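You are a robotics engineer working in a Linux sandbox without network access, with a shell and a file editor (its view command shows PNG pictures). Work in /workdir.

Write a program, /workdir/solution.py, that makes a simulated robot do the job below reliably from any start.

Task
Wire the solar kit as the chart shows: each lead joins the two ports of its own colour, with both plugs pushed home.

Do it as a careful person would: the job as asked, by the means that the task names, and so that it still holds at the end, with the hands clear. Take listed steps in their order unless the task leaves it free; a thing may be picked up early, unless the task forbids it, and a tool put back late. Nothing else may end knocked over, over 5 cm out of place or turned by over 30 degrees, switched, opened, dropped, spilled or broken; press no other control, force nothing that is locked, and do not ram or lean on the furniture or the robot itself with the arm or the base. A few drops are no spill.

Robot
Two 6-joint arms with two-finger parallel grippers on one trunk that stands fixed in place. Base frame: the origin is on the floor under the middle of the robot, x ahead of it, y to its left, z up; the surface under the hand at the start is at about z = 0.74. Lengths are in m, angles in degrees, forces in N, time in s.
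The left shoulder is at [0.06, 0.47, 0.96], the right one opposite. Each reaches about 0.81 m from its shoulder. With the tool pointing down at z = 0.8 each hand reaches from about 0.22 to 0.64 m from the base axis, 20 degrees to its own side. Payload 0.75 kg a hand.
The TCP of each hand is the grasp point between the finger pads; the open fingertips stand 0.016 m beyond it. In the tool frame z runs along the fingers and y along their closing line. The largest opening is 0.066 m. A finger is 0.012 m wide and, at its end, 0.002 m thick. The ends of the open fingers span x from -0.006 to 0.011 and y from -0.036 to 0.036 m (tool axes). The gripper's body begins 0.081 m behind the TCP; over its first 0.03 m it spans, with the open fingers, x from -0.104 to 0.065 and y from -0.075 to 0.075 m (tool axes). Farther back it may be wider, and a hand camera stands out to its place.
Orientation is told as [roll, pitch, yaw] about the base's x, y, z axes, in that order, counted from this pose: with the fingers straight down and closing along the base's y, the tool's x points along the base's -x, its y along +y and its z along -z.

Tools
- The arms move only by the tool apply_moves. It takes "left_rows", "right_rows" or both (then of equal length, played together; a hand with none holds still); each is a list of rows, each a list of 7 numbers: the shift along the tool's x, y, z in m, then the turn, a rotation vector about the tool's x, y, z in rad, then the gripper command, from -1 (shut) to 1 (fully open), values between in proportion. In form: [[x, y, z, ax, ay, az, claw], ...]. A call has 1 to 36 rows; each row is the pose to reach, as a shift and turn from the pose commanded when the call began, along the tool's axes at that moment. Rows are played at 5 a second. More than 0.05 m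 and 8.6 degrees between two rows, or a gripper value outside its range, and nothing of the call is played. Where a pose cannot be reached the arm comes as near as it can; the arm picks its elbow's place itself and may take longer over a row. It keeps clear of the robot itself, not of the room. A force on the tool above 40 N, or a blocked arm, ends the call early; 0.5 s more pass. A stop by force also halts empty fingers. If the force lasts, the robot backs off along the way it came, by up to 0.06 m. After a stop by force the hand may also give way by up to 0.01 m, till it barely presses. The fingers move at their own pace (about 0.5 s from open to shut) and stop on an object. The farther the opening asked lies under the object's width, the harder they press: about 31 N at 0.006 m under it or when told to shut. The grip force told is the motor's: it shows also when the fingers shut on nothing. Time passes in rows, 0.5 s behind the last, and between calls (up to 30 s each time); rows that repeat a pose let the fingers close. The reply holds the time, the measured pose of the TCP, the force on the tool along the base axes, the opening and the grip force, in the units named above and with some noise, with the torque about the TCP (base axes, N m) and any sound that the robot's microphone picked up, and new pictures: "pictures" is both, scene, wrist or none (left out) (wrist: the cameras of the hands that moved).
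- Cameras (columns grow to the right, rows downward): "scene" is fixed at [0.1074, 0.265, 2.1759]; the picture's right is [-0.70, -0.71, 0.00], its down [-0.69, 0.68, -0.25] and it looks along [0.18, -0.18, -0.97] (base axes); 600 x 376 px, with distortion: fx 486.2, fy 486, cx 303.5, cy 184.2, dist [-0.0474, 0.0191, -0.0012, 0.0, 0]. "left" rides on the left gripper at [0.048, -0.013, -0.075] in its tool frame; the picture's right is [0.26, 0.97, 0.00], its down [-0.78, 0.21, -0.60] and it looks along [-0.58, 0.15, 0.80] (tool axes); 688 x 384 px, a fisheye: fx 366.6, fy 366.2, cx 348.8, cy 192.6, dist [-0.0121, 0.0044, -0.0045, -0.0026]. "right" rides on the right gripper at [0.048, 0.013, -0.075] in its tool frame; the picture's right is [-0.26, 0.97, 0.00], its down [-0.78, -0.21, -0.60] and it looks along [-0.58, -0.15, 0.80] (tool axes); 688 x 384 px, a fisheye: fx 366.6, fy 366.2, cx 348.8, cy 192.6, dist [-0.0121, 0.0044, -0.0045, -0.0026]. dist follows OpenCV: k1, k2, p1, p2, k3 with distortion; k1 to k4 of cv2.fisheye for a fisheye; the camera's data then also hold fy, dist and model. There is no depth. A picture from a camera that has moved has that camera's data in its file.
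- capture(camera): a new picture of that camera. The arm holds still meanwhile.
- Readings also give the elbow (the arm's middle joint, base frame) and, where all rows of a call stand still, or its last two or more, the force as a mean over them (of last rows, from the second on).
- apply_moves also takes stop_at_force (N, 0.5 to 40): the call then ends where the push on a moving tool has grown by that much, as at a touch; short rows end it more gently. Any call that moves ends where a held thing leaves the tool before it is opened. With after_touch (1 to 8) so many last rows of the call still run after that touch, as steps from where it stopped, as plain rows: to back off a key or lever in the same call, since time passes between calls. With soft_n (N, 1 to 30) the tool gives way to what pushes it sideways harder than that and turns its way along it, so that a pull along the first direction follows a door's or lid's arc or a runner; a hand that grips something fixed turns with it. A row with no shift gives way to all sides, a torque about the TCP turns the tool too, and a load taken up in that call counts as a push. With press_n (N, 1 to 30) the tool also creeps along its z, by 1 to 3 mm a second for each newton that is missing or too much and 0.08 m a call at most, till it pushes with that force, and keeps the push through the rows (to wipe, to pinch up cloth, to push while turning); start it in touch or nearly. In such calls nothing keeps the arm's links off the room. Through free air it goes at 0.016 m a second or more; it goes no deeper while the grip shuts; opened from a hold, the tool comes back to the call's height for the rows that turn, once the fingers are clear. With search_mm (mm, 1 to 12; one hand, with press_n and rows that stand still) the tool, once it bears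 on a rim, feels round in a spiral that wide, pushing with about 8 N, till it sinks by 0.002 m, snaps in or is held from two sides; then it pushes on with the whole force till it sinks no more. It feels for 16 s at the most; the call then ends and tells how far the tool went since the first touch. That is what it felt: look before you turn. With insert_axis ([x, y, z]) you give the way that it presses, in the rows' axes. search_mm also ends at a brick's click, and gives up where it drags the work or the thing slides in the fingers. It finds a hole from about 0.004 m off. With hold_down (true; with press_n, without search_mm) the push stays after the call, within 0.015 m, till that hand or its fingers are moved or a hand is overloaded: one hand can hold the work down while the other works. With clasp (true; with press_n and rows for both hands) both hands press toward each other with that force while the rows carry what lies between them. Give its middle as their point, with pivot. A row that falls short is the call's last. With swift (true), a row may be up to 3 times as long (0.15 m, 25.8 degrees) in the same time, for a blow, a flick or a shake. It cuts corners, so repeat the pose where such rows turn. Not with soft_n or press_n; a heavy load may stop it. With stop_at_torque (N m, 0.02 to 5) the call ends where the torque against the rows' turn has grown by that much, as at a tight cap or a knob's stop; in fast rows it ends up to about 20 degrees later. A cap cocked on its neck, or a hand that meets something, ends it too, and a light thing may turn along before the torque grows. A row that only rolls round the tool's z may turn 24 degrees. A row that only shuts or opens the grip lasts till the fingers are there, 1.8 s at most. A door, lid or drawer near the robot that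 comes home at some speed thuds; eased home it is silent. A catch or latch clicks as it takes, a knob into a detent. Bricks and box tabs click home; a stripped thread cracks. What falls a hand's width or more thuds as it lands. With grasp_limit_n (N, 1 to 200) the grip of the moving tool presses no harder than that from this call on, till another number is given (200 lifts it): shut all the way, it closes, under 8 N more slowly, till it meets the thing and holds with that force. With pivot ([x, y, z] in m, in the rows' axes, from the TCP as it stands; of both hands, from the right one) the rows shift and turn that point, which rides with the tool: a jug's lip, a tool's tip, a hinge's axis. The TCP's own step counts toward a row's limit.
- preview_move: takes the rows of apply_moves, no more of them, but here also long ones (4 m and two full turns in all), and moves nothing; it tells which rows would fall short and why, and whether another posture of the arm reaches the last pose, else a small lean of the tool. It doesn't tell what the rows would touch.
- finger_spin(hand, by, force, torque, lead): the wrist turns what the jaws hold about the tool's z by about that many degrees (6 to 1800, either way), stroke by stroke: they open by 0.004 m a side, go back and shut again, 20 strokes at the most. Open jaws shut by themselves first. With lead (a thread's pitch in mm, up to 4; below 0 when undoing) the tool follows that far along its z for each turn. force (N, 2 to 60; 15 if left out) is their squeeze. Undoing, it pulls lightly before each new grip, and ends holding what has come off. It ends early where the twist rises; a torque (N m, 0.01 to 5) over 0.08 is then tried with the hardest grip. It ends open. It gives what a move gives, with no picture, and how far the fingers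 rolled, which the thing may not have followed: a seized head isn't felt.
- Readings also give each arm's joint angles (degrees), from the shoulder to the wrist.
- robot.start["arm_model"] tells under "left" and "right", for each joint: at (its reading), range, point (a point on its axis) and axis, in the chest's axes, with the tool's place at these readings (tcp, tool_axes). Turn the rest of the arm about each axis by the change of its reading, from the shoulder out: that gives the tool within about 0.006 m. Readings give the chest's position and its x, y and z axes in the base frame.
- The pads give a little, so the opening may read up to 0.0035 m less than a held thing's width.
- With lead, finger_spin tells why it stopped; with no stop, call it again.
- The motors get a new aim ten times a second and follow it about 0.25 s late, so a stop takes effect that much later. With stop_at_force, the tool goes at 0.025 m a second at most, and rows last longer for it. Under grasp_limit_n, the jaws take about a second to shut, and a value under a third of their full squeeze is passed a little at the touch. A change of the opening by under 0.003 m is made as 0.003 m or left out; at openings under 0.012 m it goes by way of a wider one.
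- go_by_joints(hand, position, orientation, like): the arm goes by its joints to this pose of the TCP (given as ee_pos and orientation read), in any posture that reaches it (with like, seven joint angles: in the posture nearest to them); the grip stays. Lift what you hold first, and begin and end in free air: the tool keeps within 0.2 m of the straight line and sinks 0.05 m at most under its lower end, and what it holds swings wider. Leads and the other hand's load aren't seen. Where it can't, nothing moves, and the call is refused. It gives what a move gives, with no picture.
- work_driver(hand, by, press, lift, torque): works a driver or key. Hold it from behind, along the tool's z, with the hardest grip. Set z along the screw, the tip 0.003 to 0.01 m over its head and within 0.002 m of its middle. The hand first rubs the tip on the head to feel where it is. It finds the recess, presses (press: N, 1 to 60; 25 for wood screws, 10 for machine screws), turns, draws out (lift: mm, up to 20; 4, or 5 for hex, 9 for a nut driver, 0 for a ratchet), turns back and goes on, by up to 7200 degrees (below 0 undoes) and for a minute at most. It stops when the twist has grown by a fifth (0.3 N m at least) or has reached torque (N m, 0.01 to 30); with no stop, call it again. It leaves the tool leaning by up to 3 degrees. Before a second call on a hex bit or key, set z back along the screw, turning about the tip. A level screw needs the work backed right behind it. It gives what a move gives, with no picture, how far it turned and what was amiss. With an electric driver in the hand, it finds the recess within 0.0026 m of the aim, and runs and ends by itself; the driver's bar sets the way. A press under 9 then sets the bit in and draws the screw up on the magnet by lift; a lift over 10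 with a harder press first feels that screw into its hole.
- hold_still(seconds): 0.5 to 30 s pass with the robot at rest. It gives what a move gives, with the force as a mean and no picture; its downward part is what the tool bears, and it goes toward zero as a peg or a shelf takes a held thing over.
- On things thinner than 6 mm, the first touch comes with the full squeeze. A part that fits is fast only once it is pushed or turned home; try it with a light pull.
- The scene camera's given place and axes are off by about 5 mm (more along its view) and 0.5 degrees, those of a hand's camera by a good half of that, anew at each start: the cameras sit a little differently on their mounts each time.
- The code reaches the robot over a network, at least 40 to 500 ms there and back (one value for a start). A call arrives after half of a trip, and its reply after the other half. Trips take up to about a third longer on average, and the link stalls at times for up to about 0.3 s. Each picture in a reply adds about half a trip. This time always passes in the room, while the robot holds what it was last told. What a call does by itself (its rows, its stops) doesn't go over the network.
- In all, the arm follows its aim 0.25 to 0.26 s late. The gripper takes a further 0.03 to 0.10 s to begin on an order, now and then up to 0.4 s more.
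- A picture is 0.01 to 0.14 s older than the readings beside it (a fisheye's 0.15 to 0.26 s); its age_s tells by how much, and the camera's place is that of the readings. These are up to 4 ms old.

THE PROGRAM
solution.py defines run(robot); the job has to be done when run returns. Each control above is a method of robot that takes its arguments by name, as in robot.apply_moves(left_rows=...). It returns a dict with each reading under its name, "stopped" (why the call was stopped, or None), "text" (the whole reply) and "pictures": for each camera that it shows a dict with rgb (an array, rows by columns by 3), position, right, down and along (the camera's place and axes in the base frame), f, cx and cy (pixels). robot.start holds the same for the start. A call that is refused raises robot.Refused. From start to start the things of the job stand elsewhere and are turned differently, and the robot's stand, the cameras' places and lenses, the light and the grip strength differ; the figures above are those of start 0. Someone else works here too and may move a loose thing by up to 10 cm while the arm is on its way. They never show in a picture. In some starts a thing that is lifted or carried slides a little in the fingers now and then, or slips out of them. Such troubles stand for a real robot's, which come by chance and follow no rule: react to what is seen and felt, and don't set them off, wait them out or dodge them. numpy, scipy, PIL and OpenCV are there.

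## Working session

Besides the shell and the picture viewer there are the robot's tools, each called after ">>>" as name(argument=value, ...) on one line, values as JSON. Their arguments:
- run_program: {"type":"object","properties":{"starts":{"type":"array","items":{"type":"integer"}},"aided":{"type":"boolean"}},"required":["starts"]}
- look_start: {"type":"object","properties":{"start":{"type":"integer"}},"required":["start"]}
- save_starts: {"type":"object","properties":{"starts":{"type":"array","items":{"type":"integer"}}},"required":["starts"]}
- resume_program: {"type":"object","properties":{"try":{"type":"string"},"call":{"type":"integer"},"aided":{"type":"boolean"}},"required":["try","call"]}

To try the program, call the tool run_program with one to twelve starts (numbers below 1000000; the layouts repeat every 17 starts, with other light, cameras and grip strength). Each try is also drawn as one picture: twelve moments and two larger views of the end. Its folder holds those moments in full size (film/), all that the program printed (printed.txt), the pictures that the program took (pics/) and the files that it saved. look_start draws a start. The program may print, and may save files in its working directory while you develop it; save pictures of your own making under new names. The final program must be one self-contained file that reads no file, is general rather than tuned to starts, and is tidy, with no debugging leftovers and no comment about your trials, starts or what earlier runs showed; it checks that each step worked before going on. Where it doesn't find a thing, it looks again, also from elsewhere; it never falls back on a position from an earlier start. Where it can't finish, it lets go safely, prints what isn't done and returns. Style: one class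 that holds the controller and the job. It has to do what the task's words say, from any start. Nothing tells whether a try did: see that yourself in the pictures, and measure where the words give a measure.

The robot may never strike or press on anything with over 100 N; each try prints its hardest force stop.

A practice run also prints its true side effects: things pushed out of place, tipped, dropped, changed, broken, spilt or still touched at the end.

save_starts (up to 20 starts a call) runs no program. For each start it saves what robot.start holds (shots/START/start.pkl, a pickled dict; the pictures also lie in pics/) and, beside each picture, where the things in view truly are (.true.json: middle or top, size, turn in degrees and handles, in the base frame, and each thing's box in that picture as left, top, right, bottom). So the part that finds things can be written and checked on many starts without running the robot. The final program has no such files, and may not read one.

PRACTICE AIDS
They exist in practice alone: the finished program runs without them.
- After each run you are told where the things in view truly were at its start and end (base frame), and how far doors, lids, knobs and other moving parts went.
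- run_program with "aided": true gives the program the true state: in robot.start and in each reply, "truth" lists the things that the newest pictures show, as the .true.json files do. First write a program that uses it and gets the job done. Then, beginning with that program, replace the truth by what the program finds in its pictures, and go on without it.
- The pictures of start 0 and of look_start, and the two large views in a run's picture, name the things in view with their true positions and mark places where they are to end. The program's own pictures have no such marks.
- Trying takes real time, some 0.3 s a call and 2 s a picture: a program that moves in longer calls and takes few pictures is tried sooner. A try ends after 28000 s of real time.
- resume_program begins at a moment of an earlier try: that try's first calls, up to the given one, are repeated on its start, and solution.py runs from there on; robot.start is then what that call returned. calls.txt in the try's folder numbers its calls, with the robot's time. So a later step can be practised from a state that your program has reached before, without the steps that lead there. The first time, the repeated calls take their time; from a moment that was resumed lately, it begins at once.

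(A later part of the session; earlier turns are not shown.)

```bash
cd /workdir && cat src/b_zjob.py
```

```text
    def survey_kit(self):
        """Look at the ports from many sides, which calibrates both arms."""
        routes = {"left": STATIONS, "right": STATIONS[:1] + STATIONS[:0:-1]}
        for stations in zip(*routes.values()):
            self.move({hand: [hand_pose((x, SIDE[hand] * y, z), lean, SIDE[hand] * yaw,
                                        SIDE[hand] * roll)]
                       for hand, (x, y, z, lean, yaw, roll) in zip(HANDS, stations)}, rest=2)
            for hand in HANDS:
                self.look(hand, at_ports=True)
        places = np.sort([port.along for colour in COLOURS for port in self.ports_of(colour)])
        self.middle = np.median(places)

    def ports_of(self, colour):
        """The two ports of a colour, from left to right."""
        ports = sorted((port for port in self.ports if port.colour == colour),
                       key=lambda port: -port.seen)
        return sorted(ports[:2], key=lambda port: -port.along)

    def home(self, port, roll=None):
        """The pose of a plug that is pushed home in a port."""
        return self.face @ turned(port.roll if roll is None else roll,
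                                  at=(-BODY[0] - HOME_GAP, port.along, 0))

    # ------------------------------------------------------------ getting about

    def travel(self, hand, *goals):
        """Up, across and down to the goals, with the other hand out of the way."""
        other = HANDS[hand == "left"]
        if SIDE[hand] * (goals[-1][1, 3] - self.goal[other][1, 3]) < 0.38:
            self.park(other)
        self.lag[hand] = np.zeros(6)
        route = [pose.copy() for pose in (self.pose(hand), goals[0])]
        for pose in route:
            pose[0, 3] = min(pose[0, 3], self.face[0, 3] - 0.06)
            pose[2, 3] = max(pose[2, 3], TRAVEL_HEIGHT)
        route = [pose for pose in route if not np.isnan(self.posture(hand, pose)).any()]
        self.stroke(hand, *route, *goals, pace=0.03 if hand in self.held else 0.042)

    def park(self, hand):
        self.travel(hand, hand_pose((0.35, SIDE[hand] * 0.44, 0.92), 0))

    # ------------------------------------------------------------ finding plugs

    def scan(self, place, slant=0.0):
        """Look down on a place on the table and note the plugs that lie there."""
        options = []
        for hand, yaw, back in product(HANDS, (0, -20, 20, -40, 40), (0.07, 0.10, 0.04)):
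            pose = shifted(hand_pose((*place[:2], LYING), 0, yaw), back, -SIDE[hand] * 0.02, -0.17)
            pose[0, 3] = np.clip(pose[0, 3], 0.26, self.face[0, 3] - 0.1)
            cost = distance(pose, self.goal[hand]) + abs(yaw - slant) / 100 + 8 * abs(back - 0.07)
            options.append((self.margin(hand, pose) < 3, cost, hand, pose))
        *_, hand, pose = min(options, key=lambda option: option[:2])
        self.opening[hand] = FULL_OPENING
        self.travel(hand, pose)
        view = self.look(hand)
        seated = [Record(colour=port.colour, pose=self.home(port))
                  for port in self.ports if port.grip]
        view.plugs = find_plugs(view, self.face[0, 3], seated)
        for plug in view.plugs:
            plug.aside = np.linalg.norm(plug.pose[:2, 3] - place[:2])
        self.loose = view.plugs + [
            old for old in self.loose
            if all(new.colour != old.colour or distance(new.pose, old.pose) > 0.03
                   for new in view.plugs)]
        return view

    def find(self, colour):
        """The loose plugs of a colour as they lie now, from left to right."""
        filled = [port for port in self.ports_of(colour) if port.grip]
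        wanted = 2 - len(filled)
        hints = [plug.pose[:2, 3] for plug in self.loose if plug.colour == colour][:wanted]
        if hints and np.ptp(hints, axis=0).max() < 0.12:
            hints = [np.mean(hints, 0)]
        likely = np.mean(hints, 0) if hints else np.array([0.42, filled[0].along if filled else 0])
        elsewhere = [np.array([0.42, y]) for y in np.arange(-0.48, 0.5, 0.16)
                     if all(abs(y - port.along) < LEAD_REACH + 0.1 for port in filled)]
        elsewhere.sort(key=lambda place: np.linalg.norm(place - likely))
        looks = [(place, 0) for place in hints + elsewhere]
        looks += [(place - (0.1, 0), 40 * np.sign(place[1])) for place in elsewhere]
        found = []
        for count, (place, slant) in enumerate(looks, 1):
            plugs = [plug for plug in self.scan(place, slant).plugs if plug.colour == colour]
            if plugs and min(plug.aside for plug in plugs) > 0.09:
                nearest = min(plugs, key=lambda plug: plug.aside).pose[:2, 3]
                plugs = [plug for plug in self.scan(nearest, slant).plugs if plug.colour == colour]
            found += [plug for plug in plugs
                      if all(distance(plug.pose, other.pose) > 0.012 for other in found)]
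            if len(found) >= wanted or (found and count >= len(hints)):
                found = sorted(found, key=lambda plug: -plug.score)[:wanted]
                self.loose = found + [plug for plug in self.loose if plug.colour != colour]
                return sorted(found, key=lambda plug: -plug.pose[1, 3])
        raise Trouble(f"no loose {colour} plug was found")

    # ------------------------------------------------------------ planning

    def grip(self, hand, poses, lean, turn=0, twist=0, tilt=0):
        """A way to grip plugs at these poses, and its worth. A plug gripped askew lines up."""
        hold, askew = hand_pose(GRIP_POINT, lean, turn), turned(tilt, 0, twist)
        grasp = poses @ askew @ hold
        margin = self.margin_along(hand, shifted(grasp, z=-0.05), grasp)
        cost = 0.15 * abs(lean - 44) + turn / 60 + 0.4 * abs(twist) + 0.5 * abs(tilt)
        return Record(hand=hand, hold=hold, askew=askew, opening=NARROW_OPENING + 0.0004 * abs(twist),
                      worth=np.where(margin > 2, np.minimum(margin, 10) - cost, -np.inf))

    def roll_for(self, hand, hold, port):
        """The roll about the pin that suits the arm best at a port, and its worth."""
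        rolls = np.arange(-30, 31, 10)
        homes = np.array([self.home(port, roll) for roll in rolls])
        margin = self.margin_along(hand, shifted(homes, -0.075) @ hold, homes @ hold)
        pushing = joint_margin(self.arm[hand], self.posture(hand, shifted(homes, 0.015) @ hold))
        margin = np.minimum(margin, pushing)
        worth = np.where(margin > 3, np.minimum(margin, 12) - 0.15 * np.abs(rolls), -np.inf)
        return rolls[worth.argmax()], worth.max()

    def direct_grips(self, poses, port):
        """Grips with which plugs at these poses can go straight into the port."""
        options = []
        for hand, lean in product(HANDS, LEANS):
            _, onward = self.roll_for(hand, hand_pose(GRIP_POINT, lean - 2), port)
            for twist in (0, -9, 9) if onward > -np.inf else ():
                options.append(self.grip(hand, poses, lean, twist=twist))
                options[-1].worth += onward
        return options

    def direct_grip(self, plug, port):
        best = max(self.direct_grips(plug.pose, port), key=lambda grip: grip.worth)
        return best if best.worth > -np.inf else None

    # ------------------------------------------------------------ handling a plug

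    def close_on(self, hand, plug, hold, askew=np.eye(4)):
        """Bring the open fingers down along their own line and grip the plug by its sides."""
        for back in (0.026, 0.010, 0):
            self.stroke(hand, shifted(plug.pose @ askew @ hold, z=-back))
            self.settle(hand, 0.6)
        self.set_fingers(hand, 0.0)
        if not 0.0115 < self.reading[hand + "_opening"] < 0.0145:
            raise Trouble(f"the {plug.colour} plug is not squarely in the fingers")
        self.held[hand] = Record(colour=plug.colour, hold=hold.copy())
        self.held[hand].hold[[0, 2], 3] = (inverse(plug.pose) @ self.pose(hand))[[0, 2], 3]

    def pick(self, plug, grip):
        """Look at a lying plug from close by and grip it."""
        hand, above = grip.hand, plug.pose @ grip.askew @ grip.hold
        self.opening[hand] = grip.opening
        self.travel(hand, shifted(above, z=-0.09), shifted(above, z=-0.05))
        self.settle(hand)
        propped = [raised(plug.pose, 0.002) @ turned(roll, pitch)
                   for roll, pitch in product((-28, 0, 28), (0, 10))]
        seen = best_fit(self.look(hand), plug.colour, plug.pose, DOUBT_LYING, propped, DOUBT_PROPPED)
        if seen.score < 0.55:
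            raise Trouble(f"the {plug.colour} plug is not where it was")
        seen.pose = turned(yaw=heading(seen.pose), at=seen.pose[:3, 3])
        seen.pose[2, 3] = max(seen.pose[2, 3], LYING)
        self.close_on(hand, seen, grip.hold, grip.askew)
        self.loose = [other for other in self.loose if other is not plug]

    def held_pose(self, hand):
        return self.pose(hand) @ inverse(self.held[hand].hold)

    def measure_hold(self, hand, at_ports=False):
        """Look how the plug sits in the fingers."""
        held = self.held[hand]
        if self.reading[hand + "_opening"] < 0.008:
            raise Trouble(f"the {held.colour} plug has slipped out")
        view = self.look(hand, at_ports)
        slid = [self.held_pose(hand) @ turned(pitch=pitch, at=(x, 0, 0))
                for x, pitch in product((-0.006, 0, 0.006), (-20, 0, 20))]
        plug = best_fit(view, held.colour, self.held_pose(hand), DOUBT_HELD, slid, DOUBT_HELD)
        if plug.score < 0.5:
            raise Trouble(f"the {held.colour} plug has slipped")
        held.hold = inverse(plug.pose) @ self.pose(hand)

    def let_go(self, hand):
        """Open the fingers and draw them back along their own line."""
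        self.set_fingers(hand, NARROW_OPENING)
        self.held.pop(hand, None)
        self.move({hand: [shifted(self.pose(hand), z=-0.055)]}, pace=0.015, rest=1)

    def lay_down(self, hand, spot):
        held = self.held[hand]
        self.travel(hand, raised(spot, 0.04) @ held.hold)
        self.settle(hand)
        self.measure_hold(hand)
        self.stroke(hand, raised(spot, 0.015) @ held.hold)
        self.settle(hand, 0.6)
        self.stroke(hand, raised(spot, 0.001) @ held.hold)
        self.let_go(hand)
        self.loose.insert(0, Record(colour=held.colour, pose=spot))

    def give_up(self, hand):
        """Set down what a hand holds where it is, clear of the kit, and open the fingers."""
        if hand in self.held:
            spot = self.held_pose(hand)
            spot[0, 3], spot[2, 3] = min(spot[0, 3], self.face[0, 3] - 0.11), LYING + 0.006
            self.loose.insert(0, Record(colour=self.held[hand].colour, pose=spot))
            lowered = spot @ self.held[hand].hold
            if self.reading[hand + "_opening"] > 0.004 and self.margin(hand, lowered) > 0:
                self.move({hand: [raised(lowered, 0.03), lowered]}, pace=0.015, rest=1)
        if self.opening[hand] < NARROW_OPENING:
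            self.let_go(hand)

    def tow(self, hand, mate, far):
        """Carry the held plug as near to y = far as it goes, so that its cord draws its mate."""
        start = self.held_pose(hand)[1, 3]
        spots = np.array([turned(yaw=yaw, at=(x, y, TRAVEL_HEIGHT - 0.02))
                          for y in np.linspace(np.clip(far, -0.52, 0.52), start, 30)
                          for yaw in np.sign(far - start) * np.array([0, 30, 60])
                          for x in (0.42, 0.38, 0.34)])
        spot = spots[(self.margin(hand, spots @ self.held[hand].hold) > 5).argmax()]
        self.travel(hand, spot @ self.held[hand].hold)
        slack = LEAD_REACH - distance(spot, mate.pose)
        if slack < 0:
            mate.pose = nudged(mate.pose, slack * unit((mate.pose - spot)[:3, 3]) * (1, 1, 0))

    # ------------------------------------------------------------ pushing a plug home

    def pin_at(self, hand, port):
        """How far the held pin is short of home, and how far across the port's axis."""
        x, *across = carried(inverse(self.home(port)) @ self.held_pose(hand), PIN_TIP) - PIN_TIP
        return -x, np.array(across)

    def holding(self, hand, port, short, across=(0, 0)):
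        """The tool's pose that holds the plug there."""
        return shifted(self.home(port), -short, *across) @ self.held[hand].hold

    def press(self, hand, port, short, across, force):
        """Push along the pin, by aiming each soft joint as far on as that force bends it."""
        arm, (ahead, aside) = self.arm[hand], self.face[:3, :2].T
        angles = solve_joints(arm, self.holding(hand, port, short, across))
        lever = levers(arm, angles, carried(self.held_pose(hand), PIN_TIP))
        waist = force * lever[0] @ ahead
        excess = waist - np.clip(waist, -MOST_WAIST_TORQUE, MOST_WAIST_TORQUE)
        load = force * ahead - aside * excess / (lever[0] @ aside)
        return self.move({hand: [tool_at(arm, angles + lever @ load / JOINT_STIFFNESS)]}, 0.008, 1)

    def push(self, hand, port, aim):
        """Push ever harder till the plug snaps in, unless the pin has missed the hole."""
        short, across = min(self.pin_at(hand, port)[0], PIN_LENGTH), aim
        for force in PUSH_FORCES:
            free = self.press(hand, port, min(short, PIN_LENGTH) - 0.001, (across + aim) / 2, force)
            before, (short, across) = short, self.pin_at(hand, port)
            snapped = "snap" in self.reading["text"]
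            stuck = force > PUSH_FORCES[0] and before - short < 0.0004
            if snapped or not free or stuck and (
                    short > 0.0075 or np.linalg.norm(self.reading[hand + "_force"]) > 34):
                break
        self.press(hand, port, short, across, 0)
        return snapped, short, across

    def insert(self, hand, port):
        """Line the held plug up with the port and push it in; after a miss, try beside it."""
        held = self.held[hand]
        port.roll, _ = self.roll_for(hand, held.hold, port)
        self.travel(hand, raised(self.holding(hand, port, 0.09), 0.03),
                    self.holding(hand, port, 0.075))
        misses = []
        while True:
            self.settle(hand)
            self.measure_hold(hand, at_ports=True)
            port.roll, worth = self.roll_for(hand, held.hold, port)
            if worth == -np.inf or carried(held.hold, FINGERTIP)[0] > BODY[0] + 0.004:
                raise Trouble(f"the {held.colour} plug sits badly in the fingers")
            aim = next_aim(misses)
            for short, share in ((0.045, 1), (0.026, 0.7), (0.020, 0.5), (0.0165, 0.5), (0.0135, 0.5)):
                self.stroke(hand, self.holding(hand, port, short, aim), pace=0.009)
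                self.settle(hand, share)
            self.stroke(hand, self.holding(hand, port, PIN_LENGTH, aim))
            snapped, short, across = self.push(hand, port, aim)
            if snapped or short < 0.005:
                break
            misses.append(across)
            self.stroke(hand, self.holding(hand, port, 0.075), pace=0.015)
            if len(misses) > 5:
                raise Trouble(f"the {held.colour} plug did not find its hole")
        port.grip = Record(hand=hand, hold=hand_pose(GRIP_POINT, lean_of(held.hold)))
        self.let_go(hand)
        self.check(port, snapped)

    def check(self, port, pushed_home):
        """Look whether a plug is in the port, and how deep."""
        plug = fit_plug(self.look(port.grip.hand), port.colour, self.home(port), DOUBT_SEATED)
        short = -(inverse(self.home(port)) @ plug.pose)[0, 3]
        port.home = pushed_home and short < 0.0015 and plug.score > 0.4
        if plug.score <= 0.4:
            self.loose.insert(0, Record(colour=port.colour, pose=shifted(self.home(port), -0.04)))
            port.grip = None
        return Record(colour=port.colour, pose=shifted(self.home(port), -short))

    def push_again(self, port):
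        """A plug that is gripped askew binds in its port; a new grip frees it."""
        hand, hold = port.grip.hand, port.grip.hold
        self.opening[hand] = NARROW_OPENING
        self.travel(hand, *(shifted(self.home(port) @ hold, z=-back) for back in (0.09, 0.05)))
        self.settle(hand)
        plug = self.check(port, False)
        if port.grip:
            self.close_on(hand, plug, hold)
            snapped, short, _ = self.push(hand, port, np.zeros(2))
            self.let_go(hand)
            self.check(port, snapped or short < 0.0003)

    # ------------------------------------------------------------ the job

    def relay(self, plug, mate, port):
        """Lay a plug on a free spot from which a hand can take it to its port."""
        spots = np.array([turned(yaw=yaw, at=(x, y, LYING)) for yaw in (-40, -20, 0, 20, 40)
                          for x in np.arange(0.32, self.face[0, 3] - 0.08, 0.02)
                          for y in np.arange(*np.sort([-0.1, 0.3] * np.sign([port.along])), 0.015)])
        onward = -25 * np.abs(spots[:, 1, 3] - port.along)
        for swing, least in ((0, -np.inf), (25 * np.sign(port.along), -8)):
            grips = self.direct_grips(spots @ turned(yaw=swing), port)
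            onward += np.max([grip.worth for grip in grips], 0).clip(least) / 2
        ways = []
        for hand, lean, turn in product(HANDS, (44, 35, 26, 13, 0), (0, 180)):
            grip = max((self.grip(hand, plug.pose, lean, turn, twist, tilt)
                        for twist, tilt in product((0, -9, 9), (0, -25, 25))),
                       key=lambda grip: grip.worth)
            if grip.worth > -np.inf:
                margin = self.margin_along(hand, raised(spots @ grip.hold, 0.04), spots @ grip.hold)
                ways.append((grip, grip.worth + onward + np.where(margin > 2, margin, -np.inf).clip(max=10)))
        worth = np.array([worth for _, worth in ways])
        if not np.isfinite(worth).any():
            raise Trouble(f"no hand can take the {plug.colour} plug")
        middle = np.median(spots[worth.max(0) > worth.max() - 6, 1, 3])
        worth -= 150 * clutter(self.scan(np.array([0.39, middle])), spots)
        worth -= 300 * (np.abs(spots[:, 1, 3] - middle) - 0.09).clip(0)
        way, spot = np.unravel_index(worth.argmax(), worth.shape)
        grip, spot = ways[way][0], spots[spot]
        self.pick(plug, grip)
        if mate and distance(mate.pose, spot) > LEAD_REACH - 0.1:
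            self.tow(grip.hand, mate, 0.2 * np.sign(port.along))
        self.lay_down(grip.hand, spot)

    def advance(self, colour, attempt):
        """Take one plug of a lead to its port, or nearer to it. The farther port comes first."""
        ports = [port for port in self.ports_of(colour) if not port.home]
        for port in ports:
            if port.grip:
                return self.push_again(port)
        plugs = self.find(colour)
        middle = np.mean([plug.pose[1, 3] for plug in plugs])
        ports.sort(key=lambda port: -abs(port.along - middle))
        if middle * ports[-1].along > 0 and abs(ports[0].along - middle) > LEAD_REACH - 0.13:
            ports.reverse()
        port, *other = ports
        for plug in plugs:
            plug.grip = self.direct_grip(plug, port)
        plug, *mates = sorted(plugs, key=lambda plug: plug.crowding - 0.2 * (plug.grip is not None)
                              + abs(plug.pose[1, 3] - port.along) / 2)
        if not plug.grip:
            if mates and attempt % 2:
                plug, mates = mates[0], [plug]
            return self.relay(plug, mates[0] if mates else None, port)
        self.pick(plug, plug.grip)
        for mate, next_port in zip(mates, other):
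            side = SIDE[plug.grip.hand]
            way = side * (next_port.along - mate.pose[1, 3])
            if way > 0.15 or way > 0 and not self.direct_grip(mate, next_port):
                self.tow(plug.grip.hand, mate, next_port.along + side * LEAD_REACH)
        self.insert(plug.grip.hand, port)

    def wire(self, colour):
        for attempt in range(7):
            if all(port.home for port in self.ports_of(colour)):
                return
            try:
                self.advance(colour, attempt)
            except Trouble as trouble:
                print(trouble)
                for hand in HANDS:
                    self.give_up(hand)

    def way(self, colour):
        """How far a lead lies from its ports."""
        places = [plug.pose[1, 3] for plug in self.loose if plug.colour == colour] or [1.0]
        return abs(np.median(places) - np.mean([port.along for port in self.ports_of(colour)]))

    def run(self):
        if not self.ports:
            self.survey_kit()
            for y in (0.0, 0.2, 0.4, -0.2, -0.4):
                self.scan(np.array([0.42, y]))
            self.order = sorted(COLOURS, key=self.way)
        for colour in self.order:
            self.wire(colour)
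        for hand in HANDS:
            self.park(hand)


def run(robot):
    SolarKitWiring(robot).run()
```

```bash
cd /workdir && cat src/z_dev.py && cat dev/env.py && ls runs/013_start3 | head -80 && wc runs/013_start*/printed.txt
```

```text
# ======================= development wrapper
import pickle as _pickle, time as _time, traceback as _tb, sys as _sys, os as _os
np.set_printoptions(linewidth=220,suppress=True,precision=1)
_LOG=dict(calls=[],views=[],fits=[],events=[])
class _Abort(Exception): pass
class _Robot:
    def __init__(s,r): s.r=r; s.start=r.start; s.Refused=r.Refused; s.n=0; s.truth=[]
    def __getattr__(s,name):
        f=getattr(s.r,name)
        def call(**k):
            try: rep=f(**k)
            finally: s.n+=1
            s.truth=rep.get('truth',[])
            _LOG['calls'].append((name,k,{'n':s.n,**{a:b for a,b in rep.items() if a!='pictures'}}))
            if name=='capture':
                p=rep['pictures'][k['camera']]
                _LOG.setdefault('pics',{})[s.n]=dict(p,rgb=cv2.imencode('.png',np.asarray(p['rgb'],np.uint8))[1],truth=s.truth)
            return rep
        return call
def _say(w,*a): print('%3d %5.0f'%(w.robot.n,w.reading['t']),*a)
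def _extra(r): return [l.replace('the force on the tool passed its limit at','force').split('(the read')[0].split('; the comm')[0][:90] for l in r['text'].split('\n') if not l.startswith(('left_','right_','t:','chest','left joints','right joints','stops so far','taken','truth'))] or ''
def _wrap(name,before=None,after=None):
    if not hasattr(SolarKitWiring,name): return
    f=getattr(SolarKitWiring,name)
    def g(w,*a,**k):
        if before: before(w,*a,**k)
        r=f(w,*a,**k)
        if after: after(w,r,*a,**k)
        return r
    setattr(SolarKitWiring,name,g)
def _callers():
    f=_sys._getframe(2); out=[]
    while f:
        if not f.f_code.co_name.startswith(('_','<')) and f.f_code.co_name not in ('g','move','stroke'): out.append(f.f_code.co_name)
        f=f.f_back
    return out
def _state(w,hand):
    m=gap(w.goal[hand],w.pose(hand)); r=w.reading
    return '%s P%s miss%s F%s op %.1f'%(hand[0],(w.pose(hand)[:3,3]*1000).round(),m[:3]*1000,np.round(r[hand+'_force']),r[hand+'_opening']*1000)
def _view(w,v,hand,*a,**k):
    v.n=w.robot.n; v.tool=w.pose(hand)
    _LOG['views'].append({k:x for k,x in vars(v).items() if k in ('n','hand','pose','read','joints','lens','focal','middle','tool')})
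    _LOG['views'][-1].update(caller=_callers()[0],face=w.face,seated=[(p.colour,w.home(p)) for p in w.ports if p.grip])
_wrap('look',after=_view)
def _moved(w,ok,goals,*a,**k):
    caller=_callers()[0]
    for hand in goals:
        if caller=='insert' and hand in w.held:
            s,c=w.pin_at(hand,w._port); w._trail.append('%.1f(%.1f,%.1f)'%(s*1000,*(c*1000)))
        if caller!='press' and (not ok or caller in _VERBOSE or _extra(w.reading)): _say(w,'    ',caller,_state(w,hand),_extra(w.reading))
_VERBOSE={'set_fingers'}
_wrap('move',after=_moved)
def _pressed(w,r,hand,port,short,across,force):
    s,c=w.pin_at(hand,port); t=w.reading['text']
    w._trail.append('F%d:%.1f(%.1f,%.1f)[%.0f]%s'%(force,s*1000,*(c*1000),np.linalg.norm(w.reading[hand+'_force']),_extra(w.reading)))
    if force==0: _say(w,'     push',' '.join(w._trail)); w._trail=[]
_wrap('press',after=_pressed)
def _logfit(name):
    f=globals()[name]
    def g(view,colour,guess,doubt,*a,**k):
        r=f(view,colour,guess,doubt,*a,**k); caller=_sys._getframe(1).f_code.co_name
        if caller in ('best_fit','<genexpr>'): return r
        _LOG['fits'].append(dict(n=getattr(view,'n',None) or _W.robot.n,caller=caller,colour=colour,guess=guess,doubt=doubt,pose=r.pose,score=r.score))
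        if caller!='find_plugs':
            d=gap(inverse(guess)@r.pose,np.eye(4)); print('%3d       '%_W.robot.n,'    fit',caller,colour,'%.2f'%r.score,d[:3]*1000,np.degrees(d[3:]),_true(r))
        return r
    globals()[name]=g
_logfit('fit_plug'); _logfit('best_fit')
def _true(p):
    T=[t for t in _W.robot.truth if t['name']==p.colour+' plug']
    if not T: return ''
    t=min(T,key=lambda t:np.linalg.norm(t['centre']-p.pose[:3,3])); return 'true%s yaw%+.0f tilt%d'%(((t['centre']-p.pose[:3,3])*1000).round(),(t['yaw']-heading(p.pose))%180-90,t['tilt'])
_pp=lambda p:'%s(%.0f,%.0f,%.0f)%.2f/%.2f'%(p.colour[:3],p.pose[0,3]*1000,p.pose[1,3]*1000,heading(p.pose),p.score,getattr(p,'crowding',0))
_lean=lambda h:np.degrees(np.arctan2(h[0,2],-h[2,2]))
_wrap('scan',after=lambda w,v,place,*a,**k:_say(w,'  scan',v.hand[0],(np.array(place[:2])*1000).round(),' '.join(map(_pp,v.plugs))))
_wrap('pick',before=lambda w,p,g,*a,**k:_say(w,'PICK',g.hand,_pp(p),'lean %.0f askew %s at %.0f worth %.1f'%(_lean(g.hold),np.degrees(gap(g.askew,np.eye(4))[3:]).round(),g.hold[0,3]*1000,g.worth)))
def _ins(w,hand,port):
    w._port=port; w._trail=[]; _say(w,'INSERT',hand,port.colour,'%.0f'%(port.along*1000),'roll %.0f worth %.1f'%w.roll_for(hand,w.held[hand].hold,port))
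_wrap('insert',before=_ins)
def _again(w,port):
    w._port=port; w._trail=[]; _say(w,'AGAIN',port.colour)
_wrap('push_again',before=_again)
_wrap('check',after=lambda w,r,port,*a:_say(w,'WIRED' if port.home else 'STARTED' if port.grip else 'EMPTY',port.colour))
def _held_picture(w,r,hand,port,aim):
    if r[0] and _HELD_PICTURE:
        v=w.look(hand); _LOG['events'].append(dict(kind='snap',n=w.robot.n,hand=hand,colour=port.colour,home=w.home(port),tool=w.pose(hand),hold=w.held[hand].hold))
_HELD_PICTURE=True
_wrap('push',after=_held_picture)
_wrap('lay_down',before=lambda w,hand,s,*a:_say(w,'LAY',hand,s[:2,3]*1000,'%.0f'%heading(s)))
_wrap('tow',after=lambda w,r,hand,mate,far:_say(w,'TOW',hand,'%.0f'%(far*1000),w.held_pose(hand)[:3,3]*1000,'%.0f'%heading(w.held_pose(hand))))
def _cal(w,*a):
    _say(w,'CAL',len(w.sightings),w.face[:3,3]*1000,'%.2f'%heading(w.face),' '.join('%s%d/%d'%(p.colour[:3],round(float(p.along)*1000),p.seen) for p in sorted(w.ports,key=lambda p:-p.along)))
_wrap('survey_kit',after=_cal)
def _checkpoint(w,*a):
    if _SCENE: w.robot.capture(camera='scene')
    _say(w,'== ADVANCE',*a); _pickle.dump({k:v for k,v in vars(w).items() if k not in ('robot','reading')},open('ck_%d.pkl'%w.robot.n,'wb'))
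    w._steps=getattr(w,'_steps',0)+1
    if w._steps-1.5*sum(p.home for p in w.ports)>_PATIENCE: raise _Abort()
_SCENE=True; _PATIENCE=9
_wrap('advance',before=_checkpoint)
def run(robot):
    global _W
    t=_time.process_time(); print(_time.ctime()); _W=w=SolarKitWiring(_Robot(robot))
    if robot.start['t']>1:
        name=open('/workdir/dev/resume.txt').read().strip(); vars(w).update(_pickle.load(open(name,'rb'))); w._steps=1.5*sum(p.home for p in w.ports)
        w.robot.n=int(name.split('ck_')[1][:-4])
    try: globals().get('experiment',SolarKitWiring.run)(w)
    except Exception: print(_tb.format_exc())
    _cal(w); print(_time.ctime(),'cpu %.0f'%(_time.process_time()-t),'wired',sum(p.home for p in w.ports))
    w.robot.capture(camera='scene')
    _LOG['end']=dict(face=w.face,errors=w.errors,ports=[vars(p) for p in w.ports],sightings=[vars(s) for s in w.sightings])
    _pickle.dump(_LOG,open('log.pkl','wb'))
import sys,time,glob; sys.path.insert(0,'/workdir/dev')
from lib import *
exec(''.join(open(f).read() for f in sorted(glob.glob('/workdir/src/[ab]_*.py'))))
np.set_printoptions(suppress=True,precision=2,linewidth=220)
class Fake:
    def __init__(s,i): s.start=load(i)
def raw_view(p,pose=None):
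    read=np.eye(4); read[:3,:3]=Rotation.from_matrix(np.array([p['right'],p['down'],p['along']]).T).as_matrix(); read[:3,3]=p['position']
    v=Record(rgb=np.asarray(p['rgb'],np.float32),pose=read if pose is None else pose,lens=np.r_[np.flip(p['dist']),1.0],focal=np.array([p['f'],p['fy']]),middle=np.array([p['cx'],p['cy']]),likeness={})
    v.smooth=cv2.GaussianBlur(v.rgb,(0,0),0.7); v.labels=lead_pixels(v); return v
def overlay(im,view,fit,M=np.eye(3)[:2],col=(0,255,255),r=3):
    eye=carried(inverse(fit.pose),view.pose[:3,3]); pts,_=plug_outline(eye); uv=project(view,carried(fit.pose,pts))
    T=lambda p:tuple(np.round((M@np.r_[p,1])*4).astype(int))
    for p in uv: cv2.circle(im,T(p),r,col,-1,cv2.LINE_AA,2)
    cv2.circle(im,T(project(view,carried(fit.pose,(BODY[0]+PIN_LENGTH,0,0)))),10,(255,0,255),1,cv2.LINE_AA,2)
def draw(view,fit,size=300,text='',wide=0.033):
    c=project(view,fit.pose[:3,3]); span=wide/distance(fit.pose,view.pose)*view.focal[0]; k=size/2/span
    M=np.array([[-k,0,size/2+k*c[0]],[0,-k,size/2+k*c[1]]]); im=cv2.warpAffine(view.rgb,M,(size,size),flags=cv2.INTER_CUBIC).clip(0,255).astype(np.uint8)
    overlay(im,view,fit,M); cv2.putText(im,'%s %.2f'%(text,fit.score),(4,14),0,0.45,(255,255,255),1,cv2.LINE_AA); return im
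def label_image(view):
    pal=np.array(list(COLOURS.values())+[(0,0,0)],np.uint8); return pal[view.labels.astype(int)]
class Run:
    def __init__(s,name):
        s.dir=sorted(glob.glob(f'/workdir/runs/{name}*'))[0]; s.log=pickle.load(open(s.dir+'/log.pkl','rb')); s.V={v['n']:v for v in s.log['views']}
    def pic(s,n):
        p=dict(s.log['pics'][n]); p['rgb']=cv2.imdecode(p['rgb'],1); return p
    def view(s,n):
        d=s.V[n]; v=raw_view(s.pic(n),d['pose']); v.__dict__.update(d); return v
    def scenes(s): return [n for n in s.log['pics'] if n not in s.V]
    def fits(s,caller=None): return [Record(**f) for f in s.log['fits'] if caller is None or f['caller'] in caller]
    def text(s,n): return [c[2]['text'] for c in s.log['calls'] if c[2]['n']==n][0]
def tag(im,t):
    im=np.ascontiguousarray(im).astype(np.uint8); cv2.putText(im,str(t),(4,16),0,0.55,(0,255,255),1,cv2.LINE_AA); return im
def top(view,x=(0.2,0.6),y=(-0.3,0.3),res=0.001,z=0.745):
    X,Y=np.meshgrid(np.arange(x[1],x[0],-res),np.arange(y[1],y[0],-res),indexing='ij')
    return sample(view.rgb,project(view,np.stack([X,Y,np.full_like(X,z)],-1))).clip(0,255).astype(np.uint8)
def states(R,start):
    w=SolarKitWiring(Fake(start)); out=[]
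    for n,(name,k,rep) in enumerate(R.log['calls'],1):
        w.reading={**w.reading,**rep}
        if name!='apply_moves': continue
        whole=not rep['stopped'] and 'out of reach' not in rep['text']
        for hand in HANDS:
            rows=k.get(hand+'_rows')
            if not rows: continue
            w.aim[hand]=w.aim[hand]@frame(rows[-1][:3],rows[-1][3:6]) if whole else w.read_pose(hand)
            arm=w.arm[hand]; q=w.joints(hand); chain=np.array(links(arm,q)); tool=w.read_pose(hand)
            axes=np.einsum('nij,nj->ni',chain[:,:3,:3],arm.axes); pts=np.einsum('nij,nj->ni',chain[:,:3,:3],arm.points)+chain[:,:3,3]
            J=np.vstack([np.cross(axes,tool[:3,3]-pts).T,axes.T]); W=np.r_[rep[hand+'_force'],rep[hand+'_moment']]
            out.append(Record(n=n,hand=hand,whole=whole,q=q,J=J,W=W,tau=-J.T@W,dq=np.linalg.solve(J,gap(w.aim[hand],tool)),aim=w.aim[hand],tool=tool,rows=len(rows),text=rep['text']))
    return out
calls.txt
ck_101.pkl
ck_128.pkl
ck_156.pkl
ck_170.pkl
ck_197.pkl
ck_225.pkl
ck_266.pkl
ck_282.pkl
ck_32.pkl
ck_337.pkl
ck_365.pkl
ck_391.pkl
ck_412.pkl
ck_446.pkl
ck_460.pkl
ck_505.pkl
ck_522.pkl
ck_544.pkl
ck_578.pkl
ck_59.pkl
ck_594.pkl
ck_620.pkl
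ck_627.pkl
ck_633.pkl
ck_86.pkl
film
film.png
log.pkl
pics
printed.txt
solution.py
  282  3007 22002 runs/013_start11/printed.txt
  271  3283 23574 runs/013_start3/printed.txt
  553  6290 45576 total
```

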